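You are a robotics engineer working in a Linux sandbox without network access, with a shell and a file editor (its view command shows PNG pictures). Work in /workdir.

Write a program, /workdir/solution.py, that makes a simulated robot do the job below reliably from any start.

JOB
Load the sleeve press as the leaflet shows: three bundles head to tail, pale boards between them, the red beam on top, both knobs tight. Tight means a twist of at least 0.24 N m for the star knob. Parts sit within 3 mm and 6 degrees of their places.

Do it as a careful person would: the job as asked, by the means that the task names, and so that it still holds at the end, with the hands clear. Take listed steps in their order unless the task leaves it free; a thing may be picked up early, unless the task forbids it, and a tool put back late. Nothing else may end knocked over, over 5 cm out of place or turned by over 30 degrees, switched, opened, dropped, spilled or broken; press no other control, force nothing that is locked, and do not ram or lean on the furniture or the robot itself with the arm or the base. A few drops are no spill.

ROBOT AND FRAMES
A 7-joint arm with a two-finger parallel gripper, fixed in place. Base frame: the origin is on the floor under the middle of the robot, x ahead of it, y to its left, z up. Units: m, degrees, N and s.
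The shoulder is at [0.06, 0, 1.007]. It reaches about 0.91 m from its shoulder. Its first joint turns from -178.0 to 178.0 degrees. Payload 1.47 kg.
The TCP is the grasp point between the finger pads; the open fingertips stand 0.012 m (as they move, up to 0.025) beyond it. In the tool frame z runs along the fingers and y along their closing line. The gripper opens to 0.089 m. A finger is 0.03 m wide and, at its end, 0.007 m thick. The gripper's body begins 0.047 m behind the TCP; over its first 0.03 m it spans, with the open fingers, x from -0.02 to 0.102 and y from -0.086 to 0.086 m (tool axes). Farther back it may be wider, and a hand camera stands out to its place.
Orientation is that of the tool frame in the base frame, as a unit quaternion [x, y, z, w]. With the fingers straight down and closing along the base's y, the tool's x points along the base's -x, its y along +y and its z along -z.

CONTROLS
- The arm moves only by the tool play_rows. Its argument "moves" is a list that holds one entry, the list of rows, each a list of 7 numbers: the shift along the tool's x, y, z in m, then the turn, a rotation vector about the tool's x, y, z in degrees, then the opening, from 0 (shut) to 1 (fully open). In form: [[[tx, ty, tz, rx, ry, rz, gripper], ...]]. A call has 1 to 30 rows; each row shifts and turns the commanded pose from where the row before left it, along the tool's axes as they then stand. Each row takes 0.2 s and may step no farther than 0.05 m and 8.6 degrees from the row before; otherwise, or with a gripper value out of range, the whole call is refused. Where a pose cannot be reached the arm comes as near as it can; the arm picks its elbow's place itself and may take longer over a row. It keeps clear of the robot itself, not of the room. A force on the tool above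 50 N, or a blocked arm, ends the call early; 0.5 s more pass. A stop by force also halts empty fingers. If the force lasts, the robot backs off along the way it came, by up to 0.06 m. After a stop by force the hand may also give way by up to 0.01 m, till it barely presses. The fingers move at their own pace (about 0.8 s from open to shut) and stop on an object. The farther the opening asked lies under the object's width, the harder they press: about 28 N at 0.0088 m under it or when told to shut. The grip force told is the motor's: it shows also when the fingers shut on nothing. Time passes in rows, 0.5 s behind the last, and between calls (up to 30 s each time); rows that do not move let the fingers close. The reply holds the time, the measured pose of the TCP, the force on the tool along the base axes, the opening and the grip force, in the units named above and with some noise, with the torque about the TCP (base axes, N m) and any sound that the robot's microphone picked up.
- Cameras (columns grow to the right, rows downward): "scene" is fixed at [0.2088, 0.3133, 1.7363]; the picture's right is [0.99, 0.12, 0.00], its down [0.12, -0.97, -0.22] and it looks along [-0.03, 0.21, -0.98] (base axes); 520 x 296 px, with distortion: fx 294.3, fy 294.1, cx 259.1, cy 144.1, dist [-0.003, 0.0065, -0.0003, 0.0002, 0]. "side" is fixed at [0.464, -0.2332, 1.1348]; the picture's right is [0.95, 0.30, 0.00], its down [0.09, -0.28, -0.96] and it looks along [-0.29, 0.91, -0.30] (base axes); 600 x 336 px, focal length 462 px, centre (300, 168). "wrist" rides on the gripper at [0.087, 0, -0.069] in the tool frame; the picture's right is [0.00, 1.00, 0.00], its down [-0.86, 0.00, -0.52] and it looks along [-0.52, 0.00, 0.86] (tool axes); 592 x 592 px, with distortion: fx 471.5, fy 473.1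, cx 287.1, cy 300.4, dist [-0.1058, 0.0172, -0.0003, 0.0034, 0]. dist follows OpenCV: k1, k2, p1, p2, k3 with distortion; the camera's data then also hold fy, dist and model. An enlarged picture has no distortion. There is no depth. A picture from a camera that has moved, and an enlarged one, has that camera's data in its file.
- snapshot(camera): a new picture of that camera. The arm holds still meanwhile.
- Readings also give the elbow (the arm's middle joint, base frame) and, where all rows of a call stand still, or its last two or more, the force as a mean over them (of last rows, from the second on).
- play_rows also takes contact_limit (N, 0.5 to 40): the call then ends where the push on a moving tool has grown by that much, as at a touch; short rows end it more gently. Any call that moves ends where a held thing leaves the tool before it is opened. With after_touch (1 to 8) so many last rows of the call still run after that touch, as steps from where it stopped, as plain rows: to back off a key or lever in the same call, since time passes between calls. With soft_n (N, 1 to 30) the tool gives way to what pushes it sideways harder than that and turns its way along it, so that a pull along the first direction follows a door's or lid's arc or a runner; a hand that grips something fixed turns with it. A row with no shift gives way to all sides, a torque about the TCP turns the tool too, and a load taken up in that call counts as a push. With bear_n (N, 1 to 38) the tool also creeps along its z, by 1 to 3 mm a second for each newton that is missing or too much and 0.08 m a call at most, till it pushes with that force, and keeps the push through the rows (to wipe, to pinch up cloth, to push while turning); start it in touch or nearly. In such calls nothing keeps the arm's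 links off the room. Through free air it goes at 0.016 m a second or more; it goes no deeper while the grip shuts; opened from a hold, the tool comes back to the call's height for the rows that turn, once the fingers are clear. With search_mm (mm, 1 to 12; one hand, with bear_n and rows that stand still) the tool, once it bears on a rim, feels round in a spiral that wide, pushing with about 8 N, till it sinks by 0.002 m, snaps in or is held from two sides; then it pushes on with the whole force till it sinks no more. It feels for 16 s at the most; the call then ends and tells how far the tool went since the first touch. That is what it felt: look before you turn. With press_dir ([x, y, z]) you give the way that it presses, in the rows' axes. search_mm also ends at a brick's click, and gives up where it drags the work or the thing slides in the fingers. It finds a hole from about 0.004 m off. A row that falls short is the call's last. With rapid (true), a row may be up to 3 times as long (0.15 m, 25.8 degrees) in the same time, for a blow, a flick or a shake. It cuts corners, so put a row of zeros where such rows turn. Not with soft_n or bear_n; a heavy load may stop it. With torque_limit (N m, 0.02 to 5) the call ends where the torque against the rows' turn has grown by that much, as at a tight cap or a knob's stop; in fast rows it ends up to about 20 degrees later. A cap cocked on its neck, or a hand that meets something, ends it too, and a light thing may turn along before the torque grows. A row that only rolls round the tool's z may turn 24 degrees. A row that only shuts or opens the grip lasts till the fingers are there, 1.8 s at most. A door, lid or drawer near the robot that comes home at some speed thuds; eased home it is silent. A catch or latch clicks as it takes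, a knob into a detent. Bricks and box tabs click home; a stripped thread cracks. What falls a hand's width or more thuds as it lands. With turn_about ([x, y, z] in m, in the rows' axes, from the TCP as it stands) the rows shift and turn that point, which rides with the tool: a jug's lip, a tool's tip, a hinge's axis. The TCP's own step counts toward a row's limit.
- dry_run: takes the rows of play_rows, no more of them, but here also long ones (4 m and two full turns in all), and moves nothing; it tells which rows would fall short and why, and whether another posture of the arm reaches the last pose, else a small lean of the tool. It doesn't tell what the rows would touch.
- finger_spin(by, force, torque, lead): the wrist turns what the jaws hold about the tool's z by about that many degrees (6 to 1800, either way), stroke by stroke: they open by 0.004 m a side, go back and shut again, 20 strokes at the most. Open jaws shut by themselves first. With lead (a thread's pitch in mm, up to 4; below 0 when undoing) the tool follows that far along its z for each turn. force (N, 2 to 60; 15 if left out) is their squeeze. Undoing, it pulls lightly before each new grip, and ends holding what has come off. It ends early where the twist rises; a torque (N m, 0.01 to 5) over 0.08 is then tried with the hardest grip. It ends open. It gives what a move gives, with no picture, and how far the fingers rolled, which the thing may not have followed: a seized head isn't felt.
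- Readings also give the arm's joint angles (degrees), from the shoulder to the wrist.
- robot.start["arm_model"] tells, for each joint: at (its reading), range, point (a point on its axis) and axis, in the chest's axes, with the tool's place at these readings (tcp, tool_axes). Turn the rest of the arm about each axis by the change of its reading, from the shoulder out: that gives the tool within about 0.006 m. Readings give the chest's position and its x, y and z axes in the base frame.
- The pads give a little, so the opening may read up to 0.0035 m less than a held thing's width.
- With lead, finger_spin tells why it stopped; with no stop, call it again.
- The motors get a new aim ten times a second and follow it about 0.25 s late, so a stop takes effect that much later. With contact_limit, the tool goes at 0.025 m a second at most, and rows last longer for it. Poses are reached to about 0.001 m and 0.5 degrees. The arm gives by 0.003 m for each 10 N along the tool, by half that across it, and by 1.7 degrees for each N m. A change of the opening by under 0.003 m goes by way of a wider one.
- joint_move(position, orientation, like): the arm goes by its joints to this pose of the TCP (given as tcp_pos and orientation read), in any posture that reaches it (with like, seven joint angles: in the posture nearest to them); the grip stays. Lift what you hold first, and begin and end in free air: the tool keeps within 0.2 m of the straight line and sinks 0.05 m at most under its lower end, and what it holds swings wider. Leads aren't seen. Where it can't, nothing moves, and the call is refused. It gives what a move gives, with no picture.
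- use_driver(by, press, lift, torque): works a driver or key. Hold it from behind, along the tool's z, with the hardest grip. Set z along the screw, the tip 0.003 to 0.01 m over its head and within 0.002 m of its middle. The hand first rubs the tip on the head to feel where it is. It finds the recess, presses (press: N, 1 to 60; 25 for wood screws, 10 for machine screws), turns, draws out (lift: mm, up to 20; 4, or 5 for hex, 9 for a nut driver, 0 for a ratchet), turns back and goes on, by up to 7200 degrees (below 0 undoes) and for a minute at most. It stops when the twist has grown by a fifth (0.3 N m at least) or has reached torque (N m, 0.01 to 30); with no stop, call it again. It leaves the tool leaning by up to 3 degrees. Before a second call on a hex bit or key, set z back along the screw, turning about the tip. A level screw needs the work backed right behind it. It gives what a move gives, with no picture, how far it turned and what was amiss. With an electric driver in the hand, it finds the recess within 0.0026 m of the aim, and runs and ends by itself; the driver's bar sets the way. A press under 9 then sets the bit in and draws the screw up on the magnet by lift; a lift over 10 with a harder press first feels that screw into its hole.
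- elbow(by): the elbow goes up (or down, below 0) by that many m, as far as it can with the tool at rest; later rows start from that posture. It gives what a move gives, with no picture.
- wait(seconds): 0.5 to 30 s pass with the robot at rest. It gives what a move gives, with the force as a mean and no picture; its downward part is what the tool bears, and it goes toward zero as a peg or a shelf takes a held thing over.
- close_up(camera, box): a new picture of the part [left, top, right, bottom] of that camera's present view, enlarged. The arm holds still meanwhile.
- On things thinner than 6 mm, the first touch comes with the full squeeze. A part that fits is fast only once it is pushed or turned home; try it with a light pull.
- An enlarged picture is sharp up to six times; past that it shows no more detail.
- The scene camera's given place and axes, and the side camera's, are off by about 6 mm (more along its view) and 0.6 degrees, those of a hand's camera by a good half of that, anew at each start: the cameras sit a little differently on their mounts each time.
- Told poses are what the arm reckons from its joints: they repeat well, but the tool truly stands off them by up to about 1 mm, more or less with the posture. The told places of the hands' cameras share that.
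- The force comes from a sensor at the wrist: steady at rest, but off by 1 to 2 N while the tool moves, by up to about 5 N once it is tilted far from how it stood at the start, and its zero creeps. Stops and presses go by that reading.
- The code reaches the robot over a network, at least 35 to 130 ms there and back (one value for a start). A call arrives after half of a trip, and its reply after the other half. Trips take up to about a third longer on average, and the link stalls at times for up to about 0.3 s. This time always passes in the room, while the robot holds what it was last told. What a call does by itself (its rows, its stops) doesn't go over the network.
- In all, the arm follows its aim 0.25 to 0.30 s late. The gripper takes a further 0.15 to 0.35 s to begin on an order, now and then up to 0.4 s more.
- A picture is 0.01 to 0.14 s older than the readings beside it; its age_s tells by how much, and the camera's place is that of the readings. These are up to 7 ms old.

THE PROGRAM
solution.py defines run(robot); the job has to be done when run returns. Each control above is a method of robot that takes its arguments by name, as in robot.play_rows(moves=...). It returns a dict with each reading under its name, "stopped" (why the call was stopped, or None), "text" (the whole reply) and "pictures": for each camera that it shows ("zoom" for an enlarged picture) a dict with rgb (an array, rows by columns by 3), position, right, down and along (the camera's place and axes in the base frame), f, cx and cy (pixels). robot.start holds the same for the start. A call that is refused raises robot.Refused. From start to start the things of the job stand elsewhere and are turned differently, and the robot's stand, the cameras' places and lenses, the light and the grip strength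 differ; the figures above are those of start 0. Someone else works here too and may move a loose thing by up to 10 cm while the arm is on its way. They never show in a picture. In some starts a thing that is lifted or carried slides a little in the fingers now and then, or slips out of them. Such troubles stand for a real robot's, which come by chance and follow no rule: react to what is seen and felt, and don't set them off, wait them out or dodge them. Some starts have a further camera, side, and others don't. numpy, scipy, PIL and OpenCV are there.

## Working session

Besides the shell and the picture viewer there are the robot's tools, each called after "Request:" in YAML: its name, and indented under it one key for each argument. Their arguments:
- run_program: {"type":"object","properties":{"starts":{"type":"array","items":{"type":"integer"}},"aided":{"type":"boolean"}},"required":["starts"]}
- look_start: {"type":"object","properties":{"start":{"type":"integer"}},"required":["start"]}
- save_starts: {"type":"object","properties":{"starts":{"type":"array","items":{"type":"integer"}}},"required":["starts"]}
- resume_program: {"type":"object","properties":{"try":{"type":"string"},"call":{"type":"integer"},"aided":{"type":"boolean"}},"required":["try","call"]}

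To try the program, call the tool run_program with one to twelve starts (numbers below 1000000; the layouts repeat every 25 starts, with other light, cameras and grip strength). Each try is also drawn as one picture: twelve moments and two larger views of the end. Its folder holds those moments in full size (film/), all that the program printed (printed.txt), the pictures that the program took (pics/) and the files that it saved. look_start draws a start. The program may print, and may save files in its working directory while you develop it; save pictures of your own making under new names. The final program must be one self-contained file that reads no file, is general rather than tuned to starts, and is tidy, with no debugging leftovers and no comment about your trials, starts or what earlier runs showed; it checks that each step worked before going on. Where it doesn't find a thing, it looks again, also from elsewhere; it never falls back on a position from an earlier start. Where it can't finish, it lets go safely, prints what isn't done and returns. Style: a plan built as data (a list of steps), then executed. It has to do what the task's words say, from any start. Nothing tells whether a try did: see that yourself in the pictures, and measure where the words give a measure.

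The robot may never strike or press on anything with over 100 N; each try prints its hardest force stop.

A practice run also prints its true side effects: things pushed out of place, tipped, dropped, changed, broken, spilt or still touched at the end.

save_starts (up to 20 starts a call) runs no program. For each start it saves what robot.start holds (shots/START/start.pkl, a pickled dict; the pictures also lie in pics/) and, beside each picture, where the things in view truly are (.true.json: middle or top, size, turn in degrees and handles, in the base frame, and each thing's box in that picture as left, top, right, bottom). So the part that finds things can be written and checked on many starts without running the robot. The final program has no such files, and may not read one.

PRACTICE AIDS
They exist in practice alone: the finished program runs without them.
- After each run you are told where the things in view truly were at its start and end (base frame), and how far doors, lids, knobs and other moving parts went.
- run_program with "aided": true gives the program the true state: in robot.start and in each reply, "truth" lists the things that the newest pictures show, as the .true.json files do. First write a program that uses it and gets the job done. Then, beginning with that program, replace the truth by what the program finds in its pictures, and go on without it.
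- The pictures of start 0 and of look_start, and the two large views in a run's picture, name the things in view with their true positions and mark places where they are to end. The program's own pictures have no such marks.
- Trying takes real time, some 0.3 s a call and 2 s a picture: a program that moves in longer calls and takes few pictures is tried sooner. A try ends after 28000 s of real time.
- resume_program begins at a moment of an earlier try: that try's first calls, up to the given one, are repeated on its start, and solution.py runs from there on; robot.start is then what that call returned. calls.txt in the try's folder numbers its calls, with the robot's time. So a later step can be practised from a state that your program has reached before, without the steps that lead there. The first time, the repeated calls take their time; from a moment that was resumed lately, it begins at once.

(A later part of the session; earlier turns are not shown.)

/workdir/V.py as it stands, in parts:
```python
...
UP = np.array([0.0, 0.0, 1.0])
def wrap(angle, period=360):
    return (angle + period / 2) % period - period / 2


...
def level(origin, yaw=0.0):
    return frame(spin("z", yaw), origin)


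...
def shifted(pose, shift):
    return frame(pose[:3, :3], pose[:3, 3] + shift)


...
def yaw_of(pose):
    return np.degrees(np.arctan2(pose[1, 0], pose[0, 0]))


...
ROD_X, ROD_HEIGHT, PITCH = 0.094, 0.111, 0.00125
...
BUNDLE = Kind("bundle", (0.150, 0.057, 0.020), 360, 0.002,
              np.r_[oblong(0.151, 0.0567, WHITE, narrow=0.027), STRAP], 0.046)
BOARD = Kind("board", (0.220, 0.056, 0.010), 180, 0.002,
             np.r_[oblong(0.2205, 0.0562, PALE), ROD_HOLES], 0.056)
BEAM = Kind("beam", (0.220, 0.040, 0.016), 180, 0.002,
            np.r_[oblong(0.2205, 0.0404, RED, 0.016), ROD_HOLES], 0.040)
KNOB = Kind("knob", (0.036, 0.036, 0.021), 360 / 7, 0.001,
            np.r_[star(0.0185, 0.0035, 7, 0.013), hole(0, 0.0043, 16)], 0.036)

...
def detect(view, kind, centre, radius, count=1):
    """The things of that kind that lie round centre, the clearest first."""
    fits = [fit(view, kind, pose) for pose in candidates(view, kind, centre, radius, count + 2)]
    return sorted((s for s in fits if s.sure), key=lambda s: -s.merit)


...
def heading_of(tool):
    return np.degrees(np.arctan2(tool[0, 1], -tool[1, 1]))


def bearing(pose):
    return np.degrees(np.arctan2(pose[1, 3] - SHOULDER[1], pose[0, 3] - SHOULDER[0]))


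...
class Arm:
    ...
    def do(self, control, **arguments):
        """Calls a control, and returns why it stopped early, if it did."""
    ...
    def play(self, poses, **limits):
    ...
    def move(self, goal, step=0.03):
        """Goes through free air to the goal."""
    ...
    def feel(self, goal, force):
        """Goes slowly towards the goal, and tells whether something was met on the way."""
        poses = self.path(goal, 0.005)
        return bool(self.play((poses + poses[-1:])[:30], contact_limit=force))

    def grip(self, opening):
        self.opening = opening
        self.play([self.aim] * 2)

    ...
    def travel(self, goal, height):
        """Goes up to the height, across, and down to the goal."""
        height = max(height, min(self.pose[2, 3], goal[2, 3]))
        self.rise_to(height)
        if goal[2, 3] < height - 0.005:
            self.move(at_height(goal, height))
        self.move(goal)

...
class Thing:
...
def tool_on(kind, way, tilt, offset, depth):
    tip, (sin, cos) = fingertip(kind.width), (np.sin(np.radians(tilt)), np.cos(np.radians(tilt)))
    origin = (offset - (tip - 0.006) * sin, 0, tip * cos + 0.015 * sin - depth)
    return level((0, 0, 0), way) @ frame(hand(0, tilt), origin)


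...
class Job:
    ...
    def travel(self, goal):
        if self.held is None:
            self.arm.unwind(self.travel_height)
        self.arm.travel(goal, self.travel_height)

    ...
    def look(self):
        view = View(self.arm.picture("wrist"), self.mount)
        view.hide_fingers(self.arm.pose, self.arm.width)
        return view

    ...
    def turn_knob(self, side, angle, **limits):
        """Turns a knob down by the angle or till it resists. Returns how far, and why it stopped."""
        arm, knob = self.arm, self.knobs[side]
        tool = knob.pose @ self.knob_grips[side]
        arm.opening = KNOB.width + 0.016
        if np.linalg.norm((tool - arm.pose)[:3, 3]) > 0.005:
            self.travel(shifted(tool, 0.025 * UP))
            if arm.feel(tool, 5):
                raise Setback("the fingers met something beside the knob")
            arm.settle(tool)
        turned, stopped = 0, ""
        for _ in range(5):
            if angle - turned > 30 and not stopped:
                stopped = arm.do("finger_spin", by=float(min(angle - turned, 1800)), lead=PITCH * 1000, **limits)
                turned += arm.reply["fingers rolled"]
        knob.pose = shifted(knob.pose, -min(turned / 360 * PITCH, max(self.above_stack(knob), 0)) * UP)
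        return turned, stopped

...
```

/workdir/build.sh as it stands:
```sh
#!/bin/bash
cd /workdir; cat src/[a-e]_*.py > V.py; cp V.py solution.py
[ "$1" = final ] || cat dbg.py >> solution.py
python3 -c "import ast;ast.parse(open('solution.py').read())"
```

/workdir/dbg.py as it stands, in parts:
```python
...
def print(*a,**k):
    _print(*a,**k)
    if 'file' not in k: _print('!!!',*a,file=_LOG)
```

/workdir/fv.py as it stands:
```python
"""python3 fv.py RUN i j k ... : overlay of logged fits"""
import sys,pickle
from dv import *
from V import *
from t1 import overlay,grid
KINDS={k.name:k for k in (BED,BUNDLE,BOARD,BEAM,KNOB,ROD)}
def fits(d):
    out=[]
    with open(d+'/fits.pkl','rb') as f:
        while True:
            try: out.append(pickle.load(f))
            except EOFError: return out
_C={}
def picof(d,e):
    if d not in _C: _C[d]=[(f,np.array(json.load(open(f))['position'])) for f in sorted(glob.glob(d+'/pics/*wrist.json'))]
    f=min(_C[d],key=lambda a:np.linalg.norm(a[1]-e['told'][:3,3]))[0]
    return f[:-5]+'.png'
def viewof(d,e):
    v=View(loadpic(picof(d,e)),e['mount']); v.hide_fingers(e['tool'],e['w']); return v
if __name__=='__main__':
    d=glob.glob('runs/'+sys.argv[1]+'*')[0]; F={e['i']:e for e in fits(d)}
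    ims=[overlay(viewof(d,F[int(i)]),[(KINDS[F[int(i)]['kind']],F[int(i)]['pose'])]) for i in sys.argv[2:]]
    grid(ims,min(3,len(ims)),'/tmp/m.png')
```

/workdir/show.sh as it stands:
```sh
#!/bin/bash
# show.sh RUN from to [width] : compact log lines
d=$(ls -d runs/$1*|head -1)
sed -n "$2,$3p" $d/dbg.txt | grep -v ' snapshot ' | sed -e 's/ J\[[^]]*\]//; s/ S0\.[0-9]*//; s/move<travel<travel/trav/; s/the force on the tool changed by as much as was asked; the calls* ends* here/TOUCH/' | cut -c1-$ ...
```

Request:
run_program:
  starts: [7,43,26]

```text
start 7: the program ran to its end; ended at 1335 s after 553 calls; force stops 0; side effects: none; picture: runs/023_start7/film.png
truly, at the start (base frame, m): yellow strapped bundle middle [0.125, 0.634, 0.762], turned -42.0 degrees; pale pressing board middle [0.193, 0.804, 0.767], turned 45.0 degrees; yellow strapped bundle middle [0.286, 0.492, 0.762], turned -158.0 degrees; pale pressing board middle [0.253, 0.744, 0.767], turned 45.0 degrees; yellow strapped bundle middle [0.394, 0.366, 0.762], turned -41.0 degrees; red beam middle [0.502, 0.495, 0.77], turned 45.0 degrees; star knob middle [0.527, 0.4, 0.762], turned -45.0 degrees; star knob middle [0.587, 0.46, 0.762], turned -45.0 degrees
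truly, at the end (base frame, m): yellow strapped bundle middle [0.365, 0.605, 0.778], turned -46.0 degrees; pale pressing board middle [0.365, 0.605, 0.823], turned 134.0 degrees; yellow strapped bundle middle [0.364, 0.606, 0.808], turned 135.0 degrees; pale pressing board middle [0.364, 0.606, 0.793], turned 135.0 degrees; yellow strapped bundle middle [0.364, 0.606, 0.838], turned -45.0 degrees; red beam middle [0.364, 0.606, 0.856], turned 135.0 degrees; star knob middle [0.43, 0.537, 0.875], turned -15.0 degrees; star knob middle [0.298, 0.671, 0.875], turned 53.0 degrees; iron press bed middle [0.364, 0.604, 0.816], turned -45.0 degrees; press kit board middle [0.343, 0.583, 0.751], turned -45.0 degrees; press leaflet middle [0.645, 0.79, 0.873], turned -45.0 degrees
tighten both knobs: a knob doesn't come tight on the beam
tighten both knobs: the knobs keep coming loose
tighten both knobs: the knobs keep coming loose
take the hand away: the beam isn't seen where it was
take the hand away: the beam isn't seen where it was
take the hand away: the beam isn't seen where it was
take the hand away: the beam isn't seen where it was
take the hand away: the beam isn't seen where it was
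take the hand away: the beam isn't seen where it was
Not done: take the hand away

start 43: the program crashed; ended at 497 s after 294 calls; force stops 0; side effects: fp knob1 is still touched; picture: runs/023_start43/film.png
truly, at the start (base frame, m): yellow strapped bundle middle [-0.016, 0.564, 0.762], turned -42.0 degrees; pale pressing board middle [0.052, 0.733, 0.767], turned 45.0 degrees; yellow strapped bundle middle [0.165, 0.405, 0.762], turned 44.0 degrees; pale pressing board middle [0.112, 0.673, 0.767], turned 45.0 degrees; yellow strapped bundle middle [0.252, 0.295, 0.762], turned -41.0 degrees; red beam middle [0.361, 0.424, 0.77], turned 45.0 degrees; star knob middle [0.372, 0.321, 0.762], turned 162.0 degrees; star knob middle [0.445, 0.389, 0.762], turned -45.0 degrees; iron press bed middle [0.223, 0.534, 0.816], turned -45.0 degrees; press kit board middle [0.202, 0.513, 0.751], turned -45.0 degrees
truly, at the end (base frame, m): yellow strapped bundle middle [0.224, 0.534, 0.778], turned -45.0 degrees; pale pressing board middle [0.223, 0.534, 0.823], turned 135.0 degrees; yellow strapped bundle middle [0.223, 0.534, 0.808], turned 135.0 degrees; pale pressing board middle [0.223, 0.534, 0.793], turned 135.0 degrees; yellow strapped bundle middle [0.222, 0.534, 0.838], turned -45.0 degrees; red beam middle [0.222, 0.534, 0.857], turned 135.0 degrees; star knob middle [0.156, 0.6, 0.876], turned -14.0 degrees; star knob middle [0.289, 0.467, 0.894], turned -21.0 degrees; iron press bed middle [0.223, 0.534, 0.816], turned -45.0 degrees; press kit board middle [0.202, 0.513, 0.751], turned -45.0 degrees; press leaflet middle [0.498, 0.693, 0.873], turned -39.0 degrees; type kit board middle [0.385, 0.696, 0.546], turned -45.0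 degrees
set a knob on the right rod: the knob doesn't go onto the rod
Traceback (most recent call last):
  File "solution.py", line 1132, in run
    if not carry_out(job, *step):
           ~~~~~~~~~^^^^^^^^^^^^
  File "solution.py", line 1201, in carry_out
    _p('=====',name); return _co(job,name,*a)
                             ~~~^^^^^^^^^^^^^
  File "solution.py", line 1121, in carry_out
    job.recover()
    ~~~~~~~~~~~^^
  File "solution.py", line 999, in recover
    self.free_hand()
    ~~~~~~~~~~~~~~^^
  File "solution.py", line 988, in free_hand
    places = [self.taken_from] * (gap(self.taken_from, self.press) > 0.1) + self.rests(self.held)
             ~~~~~~~~~~~~~~~~~~^~~~~~~~~~~~~~~~~~~~~~~~~~~~~~~~~~~~~~~~~~
TypeError: can't multiply sequence by non-int of type 'numpy.bool'

start 26: the program ran to its end; ended at 1034 s after 414 calls; force stops 0; side effects: none; picture: runs/023_start26/film.png
truly, at the start (base frame, m): yellow strapped bundle middle [0.437, 0.51, 0.762], turned -87.0 degrees; pale pressing board middle [0.605, 0.582, 0.767], turned 0.0 degrees; yellow strapped bundle middle [0.437, 0.32, 0.762], turned -92.0 degrees; pale pressing board middle [0.605, 0.497, 0.767], turned 0.0 degrees; yellow strapped bundle middle [0.437, 0.13, 0.762], turned -86.0 degrees; red beam middle [0.605, 0.145, 0.77], turned 0.0 degrees; star knob middle [0.548, 0.043, 0.762], turned -24.0 degrees; star knob middle [0.651, 0.048, 0.762], turned -136.0 degrees; press kit board middle [0.555, 0.32, 0.751], turned -90.0 degrees; iron press bed middle [0.585, 0.32, 0.816], turned -90.0 degrees
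truly, at the end (base frame, m): yellow strapped bundle middle [0.584, 0.32, 0.778], turned -91.0 degrees; pale pressing board middle [0.584, 0.321, 0.823], turned 89.0 degrees; yellow strapped bundle middle [0.585, 0.32, 0.808], turned 89.0 degrees; pale pressing board middle [0.584, 0.319, 0.793], turned 89.0 degrees; yellow strapped bundle middle [0.585, 0.321, 0.838], turned -91.0 degrees; red beam middle [0.584, 0.321, 0.856], turned 88.0 degrees; star knob middle [0.582, 0.226, 0.875], turned 50.0 degrees; star knob middle [0.585, 0.414, 0.875], turned -36.0 degrees; iron press bed middle [0.584, 0.32, 0.816], turned -91.0 degrees; press kit board middle [0.555, 0.32, 0.751], turned -90.0 degrees; press leaflet middle [0.911, 0.267, 0.873], turned -95.0 degrees
tighten both knobs: a knob doesn't come tight on the beam
take the hand away: the beam isn't seen where it was
take the hand away: the beam isn't seen where it was
take the hand away: the beam isn't seen where it was
take the hand away: the beam isn't seen where it was
take the hand away: the beam isn't seen where it was
take the hand away: the beam isn't seen where it was
Not done: take the hand away
```

```bash
cd /workdir; for s in 7 26; do d=runs/023_start$s; n=$(grep -n '===== set a knob on the left' $d/dbg.txt | cut -d: -f1); echo "## $s"; sed -n "$n,\$p" $d/dbg.txt | grep -v 'snapshot\|move<\|fit#.*follow knob\|list_parts\|> follow' | sed -e 's/ J\[[^]]*\]//; s/ S0\.[0-9]*//; s/turn_knob<[a-z_<]*//; s/the twist at the wrist rose to//g; s/fingers rolled/R/' | cut -c1-190 | head -75; done
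```

```text
## 7
===== set a knob on the left rod
  212 t273 feel<pick<fetch 8 {'contact_limit': 5} [259.5 52.9 17.2 | h87.9 t3.0] w52.0 F[0.4, 0.4, -0.2] 
  214 t275 grip<pick<fetch 2  [259.2 52.8 17.1 | h87.8 t2.9] w36.0 F[0.4, 0.5, -0.1] 
    fit#56 measure_held knob [-94.0 -1.3 141.5 | 85.4 p-0.7 r0.1] 0.57/0.95
> measure_held knob [-94.0 -1.3 141.5 | 85.4 p-0.7 r0.1] in hand [-0.6 -0.5 14.3]
    fit#57 measure_held knob [-93.6 -0.0 135.4 | 85.4 p-0.7 r0.1] 0.57/0.90
> measure_held knob [-93.6 -0.0 135.4 | 85.4 p-0.7 r0.1] in hand [-1.1 -0.2 14.3]
  221 t285 feel<lower 3 {'contact_limit': 4} [-93.9 0.4 144.4 | h115.4 t3.4] w36.0 F[-0.2, -0.3, 2.5] 
> lower short -1.9 [-94.0 0.0 130.1 | 85.4 p-1.0 r0.2]
  222 t290 set_knob<carry_out<carry_out 5 {'bear_n': 8, 'search_mm': 4} [-93.1 -2.2 135.9 | h115.3 t3.1] w36.0 F[0.7, 0.2, 0.4] the tool went since the first touch: [-0.0013, -0.0023, -0.008
    fit#58 measure_held knob [-93.1 -2.1 122.3 | 85.6 p-0.7 r-0.0] 0.57/0.95
> measure_held knob [-93.1 -2.1 122.3 | 85.6 p-0.7 r-0.0] in hand [-0.7  0.1 13.6]
===== run the left knob down
  224 t357  finger_spin {'by': 1233.3, 'lead': 1.25} [-94.8 0.3 129.6 | h-45.5 t-2.8] w53.3 F[0.3, 0.2, 0.0] R: 1060.0 / strokes: 7
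  225 t382  finger_spin {'by': 173.3, 'lead': 1.25} [-94.9 0.7 128.5 | h-38.1 t-2.6] w52.4 F[0.6, 0.3, 0.0] R: 173.0 / strokes: 3
> turn_knob -1 asked 1233 -> (1233.0, '') above 1.0
    fit#59 detect knob [-97.7 3.2 115.4 | 93.0 p0.3 r-0.0] 0.72/0.92
> leave_knob [-93.1 -2.1 115.4 | 85.6 p0.0 r0.0] above -1.6
===== set a knob on the right rod
  235 t395 feel<pick<fetch 7 {'contact_limit': 5} [260.1 -31.3 16.3 | h87.6 t0.0] w52.4 F[0.4, 0.2, -0.1] 
  237 t397 grip<pick<fetch 2  [260.1 -31.3 16.5 | h87.6 t0.0] w36.0 F[0.4, 0.2, -0.1] 
    fit#63 measure_held knob [93.7 -0.4 157.1 | 70.7 p1.6 r-0.2] 0.57/0.67
> measure_held knob [93.8 -0.5 157.0 | 70.5 p3.1 r-0.2] in hand [-0.8 -0.3 13.2]
    fit#64 measure_held knob [94.0 -0.6 134.7 | 70.0 p-0.1 r-0.2] 0.57/0.85
> measure_held knob [94.0 -0.6 134.7 | 70.0 p-0.1 r-0.2] in hand [-1.2 -0.2 13.4]
  244 t406 feel<lower 3 {'contact_limit': 4} [93.7 1.5 143.8 | h100.2 t-0.0] w36.0 F[0.2, 0.0, 2.2] 
> lower short -1.6 [93.8 0.3 130.4 | 70.0 p-0.3 r-0.2]
  245 t411 set_knob<carry_out<carry_out 5 {'bear_n': 8, 'search_mm': 4} [93.7 -1.8 135.7 | h100.2 t0.8] w36.0 F[0.9, 0.6, 0.3] the tool went since the first touch: [-0.0022, -0.0028, -0.008]
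    fit#65 measure_held knob [94.0 -2.3 122.8 | 71.0 p-0.8 r0.4] 0.56/0.89
> measure_held knob [94.0 -2.3 122.8 | 71.0 p-0.8 r0.4] in hand [-0.7  0.2 13. ]
===== run the right knob down
  247 t477  finger_spin {'by': 1375.81, 'lead': 1.25} [93.2 0.5 133.2 | h-71.0 t-0.9] w53.6 F[0.5, 0.4, -0.1] R: 1070.0 / strokes: 7
  248 t507  finger_spin {'by': 305.81, 'lead': 1.25} [93.2 0.5 132.2 | h-16.8 t0.3] w53.3 F[0.6, 0.6, -0.2] R: 306.0 / strokes: 3
> turn_knob 1 asked 1376 -> (1376.0, '') above 1.0
    fit#66 detect knob [91.1 1.3 116.4 | 41.0 p-0.2 r-0.0] 0.71/0.95
> leave_knob [94.0 -2.3 116.4 | 71.0 p0.0 r0.0] above -0.6
===== tighten both knobs
  254 t517 feel<turn_knob 7 {'contact_limit': 5} [93.3 -1.7 129.5 | h100.2 t0.7] w52.0 F[0.8, 0.2, -0.7] 
  260 t584  finger_spin {'by': 1800.0, 'lead': 1.25, 'torque': 0.35} [93.3 1.0 126.8 | h106.0 t0.8] w52.0 F[0.4, 0.4, -0.2] R: 752.0 / strokes: 7 / stopped:  the torque asked for
> turn_knob 1 asked 1800 -> (752.0, ' the torque asked for') above -0.6
    fit#67 detect knob [94.6 -2.7 113.9 | 87.5 p0.0 r-0.0] 0.74/0.86
> leave_knob [94.0 -2.3 113.9 | 71.0 p0.0 r0.0] above -3.1
  266 t592 feel<turn_knob 6 {'contact_limit': 5} [-92.6 -2.4 128.8 | h115.2 t3.3] w52.0 F[0.7, 0.2, -0.5] 
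  273 t674  finger_spin {'by': 1800.0, 'lead': 1.25, 'torque': 0.35} [-94.5 0.2 124.3 | h75.2 t2.8] w52.7 F[0.6, 0.4, -0.2] R: 702.0 / strokes: 9 / stopped: it turns too hard, or the strokes
> turn_knob -1 asked 1800 -> (702.0, 'it turns too hard, or the strokes slip, at about 0.30 N m') above -1.6
    fit#68 detect knob [-94.9 -1.3 115.8 | 83.3 p-0.0 r0.0] 0.71/0.89
> leave_knob [-93.1 -2.1 115.8 | 85.6 p0.0 r0.0] above -1.2
!!! tighten both knobs: a knob doesn't come tight on the beam
  276 t676 free_hand<recover<carry_out wait {'seconds': 0.5} [-94.0 0.2 148.7 | h75.2 t2.8] w52.7 F[0.4, 0.6, -0.1] 
  284 t688 feel<turn_knob 7 {'contact_limit': 5} [94.2 -1.0 126.9 | h100.0 t0.8] w51.7 F[0.4, 0.6, 0.2] 
  287 t702  finger_spin {'by': 1800.0, 'lead': 1.25, 'torque': 0.35} [93.7 -1.2 126.9 | h100.3 t0.8] w53.6 F[0.6, 0.4, -0.2] R: 0.0 / strokes: 2 / stopped:  the torque asked for
> turn_knob 1 asked 1800 -> (0.0, ' the torque asked for') above -3.1
    fit#69 detect knob [94.2 -2.5 114.4 | 87.3 p-0.0 r-0.0] 0.71/0.85
> leave_knob [94.0 -2.3 114.4 | 71.0 p0.0 r0.0] above -2.6
  293 t710 feel<turn_knob 6 {'contact_limit': 5} [-92.4 -2.1 129.1 | h115.4 t2.9] w52.4 F[0.5, 0.7, 0.0] 
  300 t744  finger_spin {'by': 1800.0, 'lead': 1.25, 'torque': 0.35} [-94.4 0.7 130.5 | h114.7 t3.0] w53.3 F[0.9, 0.7, 0.6] R: 162.0 / strokes: 4 / stopped:  the torque asked for
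> turn_knob -1 asked 1800 -> (162.0, ' the torque asked for') above -1.2
    fit#70 detect knob [-93.3 -1.8 114.8 | 58.4 p-0.1 r0.0] 0.72/0.97
> leave_knob [-93.1 -2.1 114.8 | 85.6 p0.0 r0.0] above -2.2
  306 t752 feel<turn_knob 6 {'contact_limit': 5} [94.0 -1.0 126.9 | h100.0 t0.7] w52.0 F[0.5, 0.8, 0.0] 
  313 t772  finger_spin {'by': 1800.0, 'lead': 1.25, 'torque': 0.35} [93.0 -1.5 127.5 | h73.3 t1.0] w53.3 F[0.7, 0.7, 0.2] R: 21.0 / strokes: 2 / stopped:  the torque asked for
> turn_knob 1 asked 1800 -> (21.0, ' the torque asked for') above -2.6
    fit#71 detect knob [92.9 -2.1 114.7 | 87.6 p0.1 r0.0] 0.72/0.89
> leave_knob [94.0 -2.3 114.7 | 71.0 p0.0 r0.0] above -2.3
  319 t780 feel<turn_knob 6 {'contact_limit': 5} [-93.1 -2.2 128.4 | h115.6 t3.0] w51.7 F[0.7, 0.8, 0.4] 
  326 t814  finger_spin {'by': 1800.0, 'lead': 1.25, 'torque': 0.35} [-94.3 0.2 129.6 | h111.0 t3.6] w52.4 F[0.7, 1.2, 0.2] R: 162.0 / strokes: 4 / stopped:  the torque asked for
> turn_knob -1 asked 1800 -> (162.0, ' the torque asked for') above -2.2
    fit#72 detect knob [-93.4 -1.8 114.3 | 56.9 p-0.1 r0.0] 0.71/0.97
> leave_knob [-93.1 -2.1 114.3 | 85.6 p0.0 r0.0] above -2.7
  332 t821 feel<turn_knob 7 {'contact_limit': 5} [93.5 -2.6 127.4 | h100.3 t0.6] w52.4 F[0.0, 1.2, 0.2] 
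  335 t840  finger_spin {'by': 1800.0, 'lead': 1.25, 'torque': 0.35} [94.3 -1.9 127.9 | h102.4 t0.8] w53.3 F[0.2, 1.1, 0.2] R: 57.0 / strokes: 2 / stopped:  the torque asked for
> turn_knob 1 asked 1800 -> (57.0, ' the torque asked for') above -2.3
    fit#73 detect knob [94.4 -3.0 113.8 | 87.2 p0.0 r-0.0] 0.72/0.79
> leave_knob [94.0 -2.3 113.8 | 71.0 p0.0 r0.0] above -3.2
  341 t848 feel<turn_knob 7 {'contact_limit': 5} [-93.7 -2.5 127.4 | h115.4 t3.1] w52.0 F[0.4, 1.3, 0.1] 
## 26
===== set a knob on the left rod
  219 t289 feel<pick<fetch 8 {'contact_limit': 5} [271.7 65.0 16.5 | h99.7 t0.0] w51.7 F[-0.5, 0.5, 0.1] 
  221 t291 grip<pick<fetch 2  [271.8 65.1 16.7 | h99.7 t0.0] w36.1 F[-0.5, 0.4, 0.2] 
    fit#54 measure_held knob [-93.4 -1.1 143.4 | 144.4 p-0.1 r-0.2] 0.58/0.90
> measure_held knob [-93.4 -1.1 143.4 | 144.4 p-0.1 r-0.2] in hand [-0.1  0.1 12. ]
    fit#55 measure_held knob [-94.0 0.7 135.4 | 144.5 p-0.0 r-0.2] 0.58/0.90
> measure_held knob [-94.0 0.7 135.4 | 144.5 p-0.0 r-0.2] in hand [-0.1  0.2 12.2]
  233 t306 feel<lower 3 {'contact_limit': 4} [-93.8 0.1 143.4 | h128.6 t-0.2] w36.1 F[-1.0, 0.0, 0.3] stopped in row 3: TOUCH
> lower short -0.7 [-93.5 0.1 131.3 | 144.5 p0.1 r-0.1]
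  234 t308 set_knob<carry_out<carry_out 5 {'bear_n': 8, 'search_mm': 4} [-93.7 -0.5 136.1 | h128.6 t-0.2] w35.7 F[-0.8, -0.2, 0.8] the tool went since the first touch: [-0.0007, -0.0003, -0.
    fit#56 measure_held knob [-93.2 -0.9 124.0 | 144.3 p0.1 r-0.2] 0.57/0.90
> measure_held knob [-93.2 -0.9 124.0 | 144.3 p0.1 r-0.2] in hand [-0.5  0.1 12.1]
===== run the left knob down
  236 t375  finger_spin {'by': 1733.4, 'lead': 1.25} [-93.6 0.1 132.9 | h-31.4 t0.6] w54.0 F[-0.3, 0.3, -0.1] R: 1060.0 / strokes: 7
  237 t426  finger_spin {'by': 673.4, 'lead': 1.25} [-94.3 0.1 132.2 | h14.9 t-0.0] w53.6 F[-0.7, 0.6, 0.1] R: 673.0 / strokes: 5
> turn_knob -1 asked 1733 -> (1733.0, '') above 1.0
    fit#57 detect knob [-96.0 -0.7 116.3 | 110.6 p0.0 r-0.0] 0.71/0.93
> leave_knob [-93.2 -0.9 116.3 | 144.3 p0.0 r0.0] above -0.7
===== set a knob on the right rod
  247 t438 feel<pick<fetch 7 {'contact_limit': 5} [277.8 -37.9 16.6 | h93.4 t-0.0] w52.4 F[-0.5, -0.2, -0.1] 
  249 t440 grip<pick<fetch 2  [278.0 -37.8 16.8 | h93.4 t0.1] w36.1 F[-0.4, 0.4, -0.1] 
    fit#61 measure_held knob [93.5 -0.1 159.5 | 144.2 p0.4 r0.2] 0.56/0.75
> measure_held knob [93.5 -0.1 159.5 | 144.2 p0.4 r0.2] in hand [ 0.6  0.1 11.6]
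    fit#62 measure_held knob [94.4 -1.4 134.4 | 143.5 p0.5 r0.2] 0.56/0.85
> measure_held knob [94.4 -1.4 134.4 | 143.5 p0.5 r0.2] in hand [-0.7  0.2 13. ]
    fit#63 measure_held knob [94.0 -0.6 136.0 | 143.2 p0.9 r0.2] 0.56/0.80
> measure_held knob [94.0 -0.6 136.0 | 143.2 p0.9 r0.2] in hand [-1.  -0.1 13.3]
  259 t451 feel<lower 3 {'contact_limit': 4} [93.3 0.6 144.2 | h113.6 t-0.1] w36.1 F[-0.7, 0.3, 0.6] stopped in row 3: TOUCH
> lower short -1.0 [93.6 -0.3 131.0 | 143.2 p0.9 r0.2]
  260 t455 set_knob<carry_out<carry_out 5 {'bear_n': 8, 'search_mm': 4} [94.8 -1.1 136.6 | h113.6 t0.2] w36.1 F[0.0, 0.3, 0.4] the tool went since the first touch: [-0.0024, -0.0015, -0.0077
    fit#64 measure_held knob [94.9 -1.7 123.3 | 144.2 p0.5 r0.1] 0.56/0.85
> measure_held knob [94.9 -1.7 123.3 | 144.2 p0.5 r0.1] in hand [-0.6 -0.1 13.4]
===== run the right knob down
  262 t523  finger_spin {'by': 1519.33, 'lead': 1.25} [94.4 -0.7 133.9 | h-68.7 t-0.5] w54.0 F[-0.4, 0.1, -0.1] R: 1090.0 / strokes: 7
  263 t563  finger_spin {'by': 429.33, 'lead': 1.25} [94.4 -0.5 133.3 | h41.8 t0.2] w54.0 F[-0.6, 0.0, -0.1] R: 429.0 / strokes: 4
> turn_knob 1 asked 1519 -> (1519.0, '') above 1.0
    fit#65 detect knob [92.9 -0.9 117.9 | 125.3 p0.1 r-0.0] 0.74/0.97
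> leave_knob [94.9 -1.7 117.9 | 144.2 p0.0 r0.0] above 0.9
===== tighten both knobs
  269 t572 feel<turn_knob 6 {'contact_limit': 5} [94.4 -1.1 130.6 | h113.6 t-0.0] w52.4 F[-0.7, 0.1, 0.1] 
  274 t626  finger_spin {'by': 1800.0, 'lead': 1.25, 'torque': 0.35} [94.2 0.3 130.2 | h118.2 t0.4] w53.6 F[-0.4, 0.1, 0.0] R: 572.0 / strokes: 6 / stopped:  the torque asked for
> turn_knob 1 asked 1800 -> (572.0, ' the torque asked for') above -0.0
    fit#66 detect knob [95.2 -1.9 115.1 | 94.5 p0.1 r-0.0] 0.71/0.93
> leave_knob [94.9 -1.7 115.1 | 144.2 p0.0 r0.0] above -1.9
  280 t634 feel<turn_knob 7 {'contact_limit': 5} [-94.2 -0.3 127.9 | h128.5 t-0.4] w51.7 F[-0.3, 0.2, -0.3] 
  287 t670  finger_spin {'by': 1800.0, 'lead': 1.25, 'torque': 0.35} [-94.6 -0.2 127.3 | h18.2 t0.3] w52.8 F[-0.6, 0.0, -0.2] R: 265.0 / strokes: 4 / stopped: it turns too hard, or the strok
> turn_knob -1 asked 1800 -> (265.0, 'it turns too hard, or the strokes slip, at about 0.30 N m') above -0.7
    fit#67 detect knob [-96.6 -1.0 114.4 | 88.6 p-0.2 r0.0] 0.72/0.94
> leave_knob [-93.2 -0.9 114.4 | 144.3 p0.0 r0.0] above -2.6
!!! tighten both knobs: a knob doesn't come tight on the beam
  290 t672 free_hand<recover<carry_out wait {'seconds': 0.5} [-94.8 -0.4 151.9 | h18.2 t0.3] w52.8 F[-0.3, -0.1, -0.3] 
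  298 t686 feel<turn_knob 7 {'contact_limit': 5} [95.1 -0.9 128.3 | h113.5 t0.4] w52.1 F[-0.4, -0.1, -0.2] 
  300 t751  finger_spin {'by': 1800.0, 'lead': 1.25, 'torque': 0.35} [96.1 -3.6 131.0 | h112.2 t-0.2] w54.0 F[-0.5, -0.4, -0.3] R: 546.0 / strokes: 8
  301 t764  finger_spin {'by': 1254.0, 'lead': 1.25, 'torque': 0.35} [95.3 -3.9 131.1 | h110.8 t0.1] w54.0 F[-0.6, -0.1, -0.1] R: 1.0 / strokes: 2 / stopped:  the torque asked for
> turn_knob 1 asked 1800 -> (547.0, ' the torque asked for') above -1.9
    fit#68 detect knob [95.1 -3.5 115.5 | 93.9 p0.2 r-0.0] 0.74/0.90
> leave_knob [94.9 -1.7 115.5 | 144.2 p0.0 r0.0] above -1.5
  307 t772 feel<turn_knob 7 {'contact_limit': 5} [-93.2 -0.5 126.1 | h129.0 t-0.2] w52.1 F[-0.5, 0.1, 0.1] 
  309 t786  finger_spin {'by': 1800.0, 'lead': 1.25, 'torque': 0.35} [-93.4 -1.2 126.9 | h116.7 t-0.6] w52.1 F[-0.9, -0.2, -0.3] R: 1.0 / strokes: 2 / stopped:  the torque asked for
> turn_knob -1 asked 1800 -> (1.0, ' the torque asked for') above -2.6
    fit#69 detect knob [-92.9 -1.1 115.8 | 128.3 p0.1 r0.0] 0.71/0.93
> leave_knob [-93.2 -0.9 115.8 | 144.3 p0.0 r0.0] above -1.2
  315 t793 feel<turn_knob 6 {'contact_limit': 5} [94.5 -1.1 128.6 | h113.4 t0.0] w52.1 F[-0.8, -0.2, 0.3] 
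  320 t839  finger_spin {'by': 1800.0, 'lead': 1.25, 'torque': 0.35} [94.7 -3.2 130.1 | h102.2 t0.5] w53.6 F[-0.8, -0.1, 0.0] R: 372.0 / strokes: 5 / stopped:  the torque asked for
> turn_knob 1 asked 1800 -> (372.0, ' the torque asked for') above -1.5
    fit#70 detect knob [94.5 -3.5 115.8 | 95.2 p-0.0 r-0.0] 0.71/0.89
> leave_knob [94.9 -1.7 115.8 | 144.2 p0.0 r0.0] above -1.2
  326 t847 feel<turn_knob 7 {'contact_limit': 5} [-93.7 -0.4 127.5 | h128.6 t-0.2] w51.7 F[-0.9, -0.5, -0.1] 
  328 t861  finger_spin {'by': 1800.0, 'lead': 1.25, 'torque': 0.35} [-93.5 -0.8 127.8 | h104.8 t-0.1] w54.0 F[-0.6, 0.0, -0.1] R: 20.0 / strokes: 2 / stopped:  the torque asked for
> turn_knob -1 asked 1800 -> (20.0, ' the torque asked for') above -1.2
    fit#71 detect knob [-93.1 -1.4 116.0 | 117.2 p0.0 r0.0] 0.71/0.89
> leave_knob [-93.2 -0.9 116.0 | 144.3 p0.0 r0.0] above -1.0
  334 t869 feel<turn_knob 6 {'contact_limit': 5} [94.6 -1.6 128.5 | h113.4 t0.1] w52.1 F[-0.6, 0.1, 0.1] 
  338 t908  finger_spin {'by': 1800.0, 'lead': 1.25, 'torque': 0.35} [94.5 -1.9 129.8 | h89.0 t0.2] w53.6 F[-0.7, -0.3, 0.0] R: 192.0 / strokes: 5 / stopped:  the torque asked for
> turn_knob 1 asked 1800 -> (192.0, ' the torque asked for') above -1.2
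```

```bash
cd /workdir && d=runs/023_start43; n=$(grep -n '===== set a knob on the left' $d/dbg.txt | cut -d: -f1); ./show.sh 023_start43 $((n+18)) 1000 230 | grep -v 'follow\|> measure_held' | tail -62; echo; for s in 7 26 43; do grep '> follow' runs/023_start$s/dbg.txt | awk '{gsub(/[\[\]]/,""); if ($4<5 && $4>-5 && $5<5 && $5>-5) printf "%s(%s %s %s|%s) ", $3,$4,$5,$6,$8}'; echo; grep -c settle runs/023_start$s/dbg.txt;  grep 'lower short' runs/023_start$s/dbg.txt | awk '{printf "%s ",$4}'; echo; done
```

```text
===== run the left knob down
  238 t371 turn_knob<run_down<carry_out finger_spin {'by': 1649.21, 'lead': 1.25} [-95.1 -1.3 132.2 | h-34.7 t-0.5] w53.8 F[0.2, -0.1, -0.1] fingers rolled: 1060.0 / strokes: 7
  239 t423 turn_knob<run_down<carry_out finger_spin {'by': 589.21, 'lead': 1.25} [-95.2 -0.9 130.8 | h95.9 t1.4] w53.8 F[0.5, -0.1, 0.0] fingers rolled: 589.0 / strokes: 5
> turn_knob -1 asked 1649 -> (1649.0, '') above 1.0
  240 t425 move<leave_knob 4  [-95.1 -0.9 155.5 | h95.9 t1.4] w51.9 F[0.5, 0.0, -0.1] 
    fit#58 detect knob [-93.6 -2.6 117.0 | 88.8 p-0.1 r-0.0] 0.72/0.96
> leave_knob [-92.6 -2.1 117.0 | 94.4 p0.0 r0.0] above 0.0
===== set a knob on the right rod
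  242 t426 move<rise_to<travel 2  [-94.4 -1.2 170.4 | h95.9 t1.4] w51.9 F[0.5, -0.3, -0.3] 
  243 t429 trav 14  [261.3 55.8 169.6 | h88.5 t-0.0] w51.9 F[0.3, 0.1, -0.3] 
  244 t431 trav 3  [260.5 55.5 115.7 | h88.5 t-0.0] w51.9 F[0.5, 0.1, -0.2] 
  246 t432 move<pick<fetch 4  [260.2 53.2 51.2 | h88.0 t0.1] w51.9 F[0.4, 0.0, -0.2] 
  248 t433 move<pick<fetch 2  [259.7 52.4 46.0 | h87.5 t0.0] w51.9 F[0.4, -0.3, -0.1] 
  249 t435 feel<pick<fetch 7 {'contact_limit': 5} [259.1 52.8 15.9 | h87.5 t0.0] w51.9 F[0.3, -0.2, -0.2] 
  251 t437 grip<pick<fetch 2  [259.4 52.4 15.8 | h87.5 t0.0] w35.9 F[0.4, 0.0, 0.0] 
  252 t439 move<pick<fetch 5  [259.5 52.1 28.0 | h87.5 t0.0] w35.9 F[0.3, -0.3, -0.5] 
  253 t441 move<rise_to<travel 9  [259.2 51.9 171.2 | h87.4 t0.1] w35.9 F[0.6, -0.1, -0.7] 
  254 t443 trav 7  [94.2 -0.4 170.7 | h108.7 t0.2] w35.9 F[0.5, -0.4, -0.4] 
    fit#62 measure_held knob [95.5 -0.6 158.6 | 79.6 p-0.1 r-0.0] 0.56/0.55
  256 t445 move<settle<line_up 2  [93.2 -0.2 148.2 | h108.7 t0.2] w35.9 F[0.4, -0.3, -0.3] 
  257 t446 move<settle<line_up 2  [92.1 0.4 148.3 | h108.7 t0.2] w35.9 F[0.6, -0.4, -0.4] 
  258 t447 move<settle<line_up 2  [92.2 0.4 148.3 | h108.7 t0.2] w35.9 F[0.6, -0.4, -0.4] 
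  259 t448 move<settle<line_up 2  [92.2 0.4 148.3 | h108.7 t0.2] w35.9 F[0.6, -0.4, -0.4] 
  260 t449 move<settle<line_up 2  [93.2 -0.1 148.4 | h108.7 t0.2] w35.9 F[0.5, -0.1, -0.3] 
  261 t450 move<settle<line_up 2  [93.2 0.0 148.3 | h108.7 t0.2] w35.9 F[0.6, -0.1, -0.4] 
    fit#63 measure_held knob [95.1 -1.2 134.9 | 78.9 p0.8 r0.1] 0.57/0.94
  263 t451 move<settle<line_up 2  [92.8 1.5 149.0 | h108.7 t0.2] w35.9 F[0.3, -0.1, -0.6] 
  264 t452 move<settle<line_up 2  [91.4 1.5 149.0 | h108.7 t0.2] w35.9 F[0.5, -0.3, -0.4] 
  265 t453 move<settle<line_up 2  [91.5 1.6 149.0 | h108.7 t0.2] w35.9 F[0.4, -0.1, -0.5] 
  266 t454 move<settle<line_up 2  [92.2 0.4 148.7 | h108.7 t-0.5] w35.9 F[0.3, -0.1, -0.7] 
  267 t455 move<settle<line_up 2  [92.5 1.4 149.9 | h108.7 t0.2] w35.9 F[0.3, -0.1, -0.4] 
  268 t456 move<settle<line_up 2  [91.5 1.8 149.7 | h108.7 t0.2] w35.9 F[0.4, -0.3, -0.4] 
    fit#64 measure_held knob [93.4 0.4 136.2 | 79.0 p0.5 r0.0] 0.58/0.95
  270 t458 feel<lower 3 {'contact_limit': 4} [91.7 0.7 143.0 | h108.7 t0.2] w35.9 F[0.4, -0.4, 0.3] stopped in row 3: TOUCH
> lower short -2.5 [93.5 -0.8 129.5 | 79.0 p0.5 r0.0]
  271 t465 set_knob<carry_out<carry_out 5 {'bear_n': 8, 'search_mm': 4} [93.4 -3.2 135.1 | h108.3 t0.8] w35.9 F[0.8, 0.5, 0.2] the tool went since the first touch: [-0.0018, -0.0044, -0.0079] / stopped in row 5: it sank and bears 
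    fit#65 measure_held knob [95.1 -4.3 121.8 | 78.9 p0.4 r0.1] 0.57/0.94
  273 t467 move<set_knob<carry_out 4  [93.7 -3.5 146.5 | h108.3 t0.8] w35.9 F[0.6, -0.4, -0.6] 
    fit#66 measure_held knob [95.3 -4.6 133.1 | 78.9 p0.6 r0.1] 0.57/0.94
  275 t468 move<settle<line_up 2  [91.7 1.6 149.5 | h108.3 t0.8] w35.9 F[0.5, -0.1, -0.3] 
  276 t469 move<settle<line_up 2  [93.0 1.4 149.7 | h108.3 t0.8] w35.9 F[0.4, -0.1, -0.4] 
  277 t470 move<settle<line_up 2  [92.8 1.4 149.7 | h108.3 t0.8] w35.9 F[0.4, -0.2, -0.3] 
  278 t471 move<settle<line_up 2  [92.8 1.4 149.7 | h108.3 t0.8] w35.9 F[0.3, -0.1, -0.3] 
  279 t472 move<settle<line_up 2  [91.5 0.9 149.3 | h108.3 t0.8] w35.9 F[0.4, -0.3, -0.6] 
  280 t473 move<settle<line_up 2  [91.6 1.0 149.3 | h108.3 t0.8] w35.9 F[0.4, -0.2, -0.5] 
    fit#67 measure_held knob [93.4 -0.3 136.0 | 78.7 p0.5 r0.1] 0.57/0.94
  282 t475 feel<lower 3 {'contact_limit': 4} [92.5 1.2 142.7 | h108.3 t0.8] w35.9 F[0.3, -0.5, 0.2] stopped in row 3: TOUCH
> lower short -2.6 [94.3 -0.1 129.4 | 78.7 p0.5 r0.1]
  283 t483 set_knob<carry_out<carry_out 5 {'bear_n': 8, 'search_mm': 4} [93.2 -3.0 133.6 | h108.3 t1.9] w35.5 F[0.5, 0.4, 0.2] the tool went since the first touch: [-0.0028, -0.0044, -0.009] / stopped in row 5: it sank and bears a
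    fit#68 measure_held knob [95.3 -4.1 121.5 | 79.9 p0.8 r0.4] 0.56/0.94
  285 t485 move<set_knob<carry_out 4  [93.6 -3.5 145.2 | h108.3 t1.9] w35.5 F[0.5, -0.2, -0.2] 
    fit#69 measure_held knob [95.7 -4.6 133.4 | 80.0 p0.9 r0.4] 0.56/0.94
  287 t486 move<settle<line_up 2  [92.0 1.2 147.3 | h108.3 t1.9] w35.5 F[0.6, -0.1, -0.5] 
    fit#70 measure_held knob [93.7 0.1 135.4 | 80.3 p0.7 r0.4] 0.57/0.94
  289 t487 feel<lower 3 {'contact_limit': 4} [91.7 1.1 141.4 | h108.2 t2.1] w35.5 F[1.0, 0.5, 1.8] 
> lower short -2.5 [93.4 0.0 129.5 | 80.2 p0.6 r0.5]
  290 t495 set_knob<carry_out<carry_out 5 {'bear_n': 8, 'search_mm': 4} [93.2 -3.7 132.4 | h108.1 t2.3] w35.5 F[1.0, 0.5, 1.0] the tool went since the first touch: [-0.0023, -0.0046, -0.0089] / stopped in row 5: it sank and bears 
    fit#71 measure_held knob [94.9 -4.4 121.7 | 80.9 p0.7 r0.5] 0.56/0.94
  292 t496 move<set_knob<carry_out 4  [93.0 -3.9 144.2 | h108.1 t2.3] w35.5 F[0.5, -0.1, -0.5] 
    fit#72 measure_held knob [94.6 -4.8 133.5 | 81.0 p0.7 r0.5] 0.57/0.94
!!! set a knob on the right rod: the knob doesn't go onto the rod
  294 t497 free_hand<recover<carry_out wait {'seconds': 0.5} [93.0 -3.9 144.0 | h108.1 t2.3] w35.5 F[0.4, -0.2, -0.5] 

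bundle(-0.3 0.9 21.3|-0.0) board(-0.5 0.5 30.5|-180.0) bundle(-1.1 0.7 49.6|-179.9) board(0.3 0.2 60.5|180.0) bundle(0.0 0.5 79.6|0.6) beam(-1.0 0.6 94.6|-179.8) 
140
0.7 -0.1 0.1 0.3 0.1 -0.2 0.3 -0.4 0.5 -0.8 -1.2 -1.9 -1.6 
bundle(-0.6 -0.2 20.5|0.1) board(0.8 -0.3 30.4|-0.1) bundle(-0.0 0.8 50.0|-180.0) board(-0.6 0.0 60.5|-0.0) bundle(-0.8 0.6 79.5|0.4) beam(-1.4 0.3 94.3|179.5) 
92
1.0 0.5 0.2 0.1 1.0 0.6 0.3 0.5 -0.6 -0.7 -1.0 
bundle(0.5 0.1 20.6|-0.1) board(0.3 0.1 30.5|179.9) bundle(-0.0 0.2 50.0|179.9) board(0.2 0.6 60.8|-180.0) bundle(0.1 -0.2 79.7|-0.4) beam(-0.4 -0.1 95.6|179.8) 
80
0.6 1.8 0.1 0.8 0.5 0.4 0.5 0.3 0.6 0.6 -0.9 -1.5 -2.5 -2.6 -2.5 
```

```bash
cd /workdir && cat > mkexp.py <<'E'
"""python3 mkexp.py RUN exp.py : V.py + state of that run's press/mount + experiment"""
import sys
from fv import *
d=glob.glob('runs/'+sys.argv[1]+'*')[0]; e=fits(d)[-1]
open('solution.py','w').write(open('V.py').read()+open('dbg.py').read()+f"\n_PRESS=np.array({e['press'].tolist()})\n_MOUNT=np.array({e['mount'].tolist()})\n"+'''
def _job(robot,n=6):
    j=Job(robot); j.press=_PRESS; j.mount=_MOUNT; h=0
    for k,y in [(BUNDLE,0),(BOARD,0),(BUNDLE,180),(BOARD,0),(BUNDLE,0),(BEAM,0)][:n]:
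        h+=k.size[2]; j.stack.append(Thing(k,j.press@level((0,0,h),y)))
    return j
'''+open(sys.argv[2]).read())
E
sed -i 's/star(0.0185,/star(0.0183,/' src/b_parts.py; ./build.sh
cat > /tmp/exp.py <<'E'
def run(robot):
    j=_job(robot); arm=j.arm; j.knobs={1:None}
    def tool(side): 
        p=j.press@level((side*ROD_X,0,.117)); return p@level((0,0,0),bearing(p)-yaw_of(p))@tool_on(KNOB,0,0,0,.014)
    def goto(side):
        arm.opening=.052; j.travel(shifted(tool(side),.025*UP)); y=yaw(side); arm.feel(tool(side),5); return y
    def yaw(side):
        s=detect(j.look(),KNOB,(j.press@level((side*ROD_X,0,.117)))[:3,3],.004); return round(yaw_of(s[0].pose)%(360/7),1)
    def leave(side):
        arm.opening=.052; arm.move(shifted(arm.aim,.025*UP),.01); return yaw(side)
    for side in (1,-1,1,-1):
        y=goto(side); st=arm.do('finger_spin',by=1800,lead=1.25,torque=.29); r=arm.reply['fingers rolled']
        print(side,y,'->',leave(side),r,st)
    print([t for t in j.arm.robot.snapshot(camera='wrist').get('truth',[]) if 'knob' in t['name']])
    for side in (1,-1):
        y=goto(side); arm.grip(0); arm.play([arm.aim]*4); t0=arm.reply['wrist_torque'][2]; h0=heading_of(arm.pose); out=[]
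        for k in range(10):
            g=arm.aim@level((0,0,0),1.0 if k<4 else 3); arm.play([g]*3)
            out.append((round(wrap(h0-heading_of(arm.pose)),1),round(arm.reply['wrist_torque'][2]-t0,3)))
        arm.grip(.052); print(side,y,'->',leave(side),'grip',[(float(a),float(b)) for a,b in out])
E
python3 mkexp.py 023_start26 /tmp/exp.py
```

```text
(no output)
```

Request:
resume_program:
  try: "023_start26"
  call: 265
  aided: true

```text
start 26: the program ran to its end; ended at 757 s after 73 calls; force stops 0; side effects: none; picture: runs/024_start26/film.png
truly, at the start (base frame, m): yellow strapped bundle middle [0.437, 0.51, 0.762], turned -87.0 degrees; pale pressing board middle [0.605, 0.582, 0.767], turned 0.0 degrees; yellow strapped bundle middle [0.437, 0.32, 0.762], turned -92.0 degrees; pale pressing board middle [0.605, 0.497, 0.767], turned 0.0 degrees; yellow strapped bundle middle [0.437, 0.13, 0.762], turned -86.0 degrees; red beam middle [0.605, 0.145, 0.77], turned 0.0 degrees; star knob middle [0.548, 0.043, 0.762], turned -24.0 degrees; star knob middle [0.651, 0.048, 0.762], turned -136.0 degrees; press kit board middle [0.555, 0.32, 0.751], turned -90.0 degrees; iron press bed middle [0.585, 0.32, 0.816], turned -90.0 degrees
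truly, at the end (base frame, m): yellow strapped bundle middle [0.585, 0.321, 0.778], turned -90.0 degrees; pale pressing board middle [0.586, 0.321, 0.823], turned 90.0 degrees; yellow strapped bundle middle [0.586, 0.321, 0.808], turned 90.0 degrees; pale pressing board middle [0.585, 0.32, 0.793], turned 90.0 degrees; yellow strapped bundle middle [0.586, 0.322, 0.838], turned -90.0 degrees; red beam middle [0.585, 0.321, 0.856], turned 89.0 degrees; star knob middle [0.585, 0.226, 0.875], turned 46.0 degrees; star knob middle [0.585, 0.414, 0.875], turned -28.0 degrees; iron press bed middle [0.585, 0.32, 0.816], turned -90.0 degrees; press kit board middle [0.555, 0.32, 0.751], turned -90.0 degrees; press leaflet middle [0.911, 0.267, 0.873], turned -95.0 degrees
1 34.8 -> 0.6 572.0 the twist at the wrist rose to the torque asked for
-1 20.1 -> 1.7 246.0 it turns too hard, or the strokes slip, at about 0.27 N m
1 0.4 -> 0.6 1.0 the twist at the wrist rose to the torque asked for
-1 1.2 -> 44.0 1.0 the twist at the wrist rose to the torque asked for
[{'name': 'star knob', 'centre': [0.585, 0.226, 0.875], 'size': [0.036, 0.036, 0.021], 'yaw': 46.0, 'tilt': 0, 'foot_top_z': [0.864, 0.885]}, {'name': 'star knob', 'centre': [0.585, 0.414, 0.875], 'size': [0.036, 0.036, 0.021], 'yaw': -14.0, 'tilt': 0, 'foot_top_z': [0.864, 0.886]}]
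1 0.5 -> 0.9 grip [(0.7, -0.15), (1.6, -0.01), (2.7, 0.1), (3.6, -0.15), (6.7, 0.01), (9.9, -0.17), (13.0, -0.16), (16.1, -0.13), (19.0, -0.16), (21.8, 0.01)]
-1 44.0 -> 29.8 grip [(0.6, 0.36), (1.8, 0.37), (2.5, 0.42), (3.6, 0.32), (7.0, 0.25), (9.7, 0.33), (12.8, 0.35), (15.7, 0.53), (18.5, 0.41), (21.8, 0.26)]
```

```bash
cd /workdir && ls src && grep -c . src/e_job.py && grep 'finger_spin' runs/024_start26/dbg.txt | sed -e 's/ J\[[^]]*\]//' | cut -c1-260; grep -n "def resting" -A12 src/e_job.py
```

```text
a_geo.py
b_parts.py
c_vision.py
d_arm.py
e_job.py
528
  6 t622 run<<module><_run_code finger_spin {'by': 1800, 'lead': 1.25, 'torque': 0.29} [94.3 -0.2 125.7 | h122.3 t-0.3] w52.8 F[-0.7, -0.2, 0.0] S0.515 fingers rolled: 572.0 / strokes: 6 / stopped: the twist at the wrist rose to the torque asked for
  14 t661 run<<module><_run_code finger_spin {'by': 1800, 'lead': 1.25, 'torque': 0.29} [-93.2 -0.0 125.8 | h21.6 t-0.1] w52.8 F[-0.9, 0.0, -0.2] S0.609 fingers rolled: 246.0 / strokes: 4 / stopped: it turns too hard, or the strokes slip, at about 0.27 N m
  22 t684 run<<module><_run_code finger_spin {'by': 1800, 'lead': 1.25, 'torque': 0.29} [93.9 0.2 127.0 | h113.4 t-0.2] w54.0 F[-0.5, -0.1, 0.2] S0.515 fingers rolled: 1.0 / strokes: 2 / stopped: the twist at the wrist rose to the torque asked for
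  30 t705 run<<module><_run_code finger_spin {'by': 1800, 'lead': 1.25, 'torque': 0.29} [-94.0 0.3 126.8 | h121.2 t0.2] w53.2 F[-0.8, -0.2, -0.2] S0.608 fingers rolled: 1.0 / strokes: 2 / stopped: the twist at the wrist rose to the torque asked for
230:    def resting(self, kind, pose):
231-        """A pose that is nearly flat on the kit, its rails or the table is taken to be so."""
232-        if slant_of(pose) < 2.5:
233-            pose = level(pose[:3, 3], yaw_of(pose))
234-            for support in (KIT_TOP, TABLE_TOP, *[RAIL_TOP] * (kind in (BOARD, BEAM))):
235-                top = self.press[2, 3] + support + kind.size[2]
236-                if abs(pose[2, 3] - top) < 0.0045:
237-                    return at_height(pose, top)
238-        return pose
239-
240-    def follow(self, thing):
241-        """Measures a part anew in a wrist picture, and returns how far it was off."""
242-        view = self.look()
```

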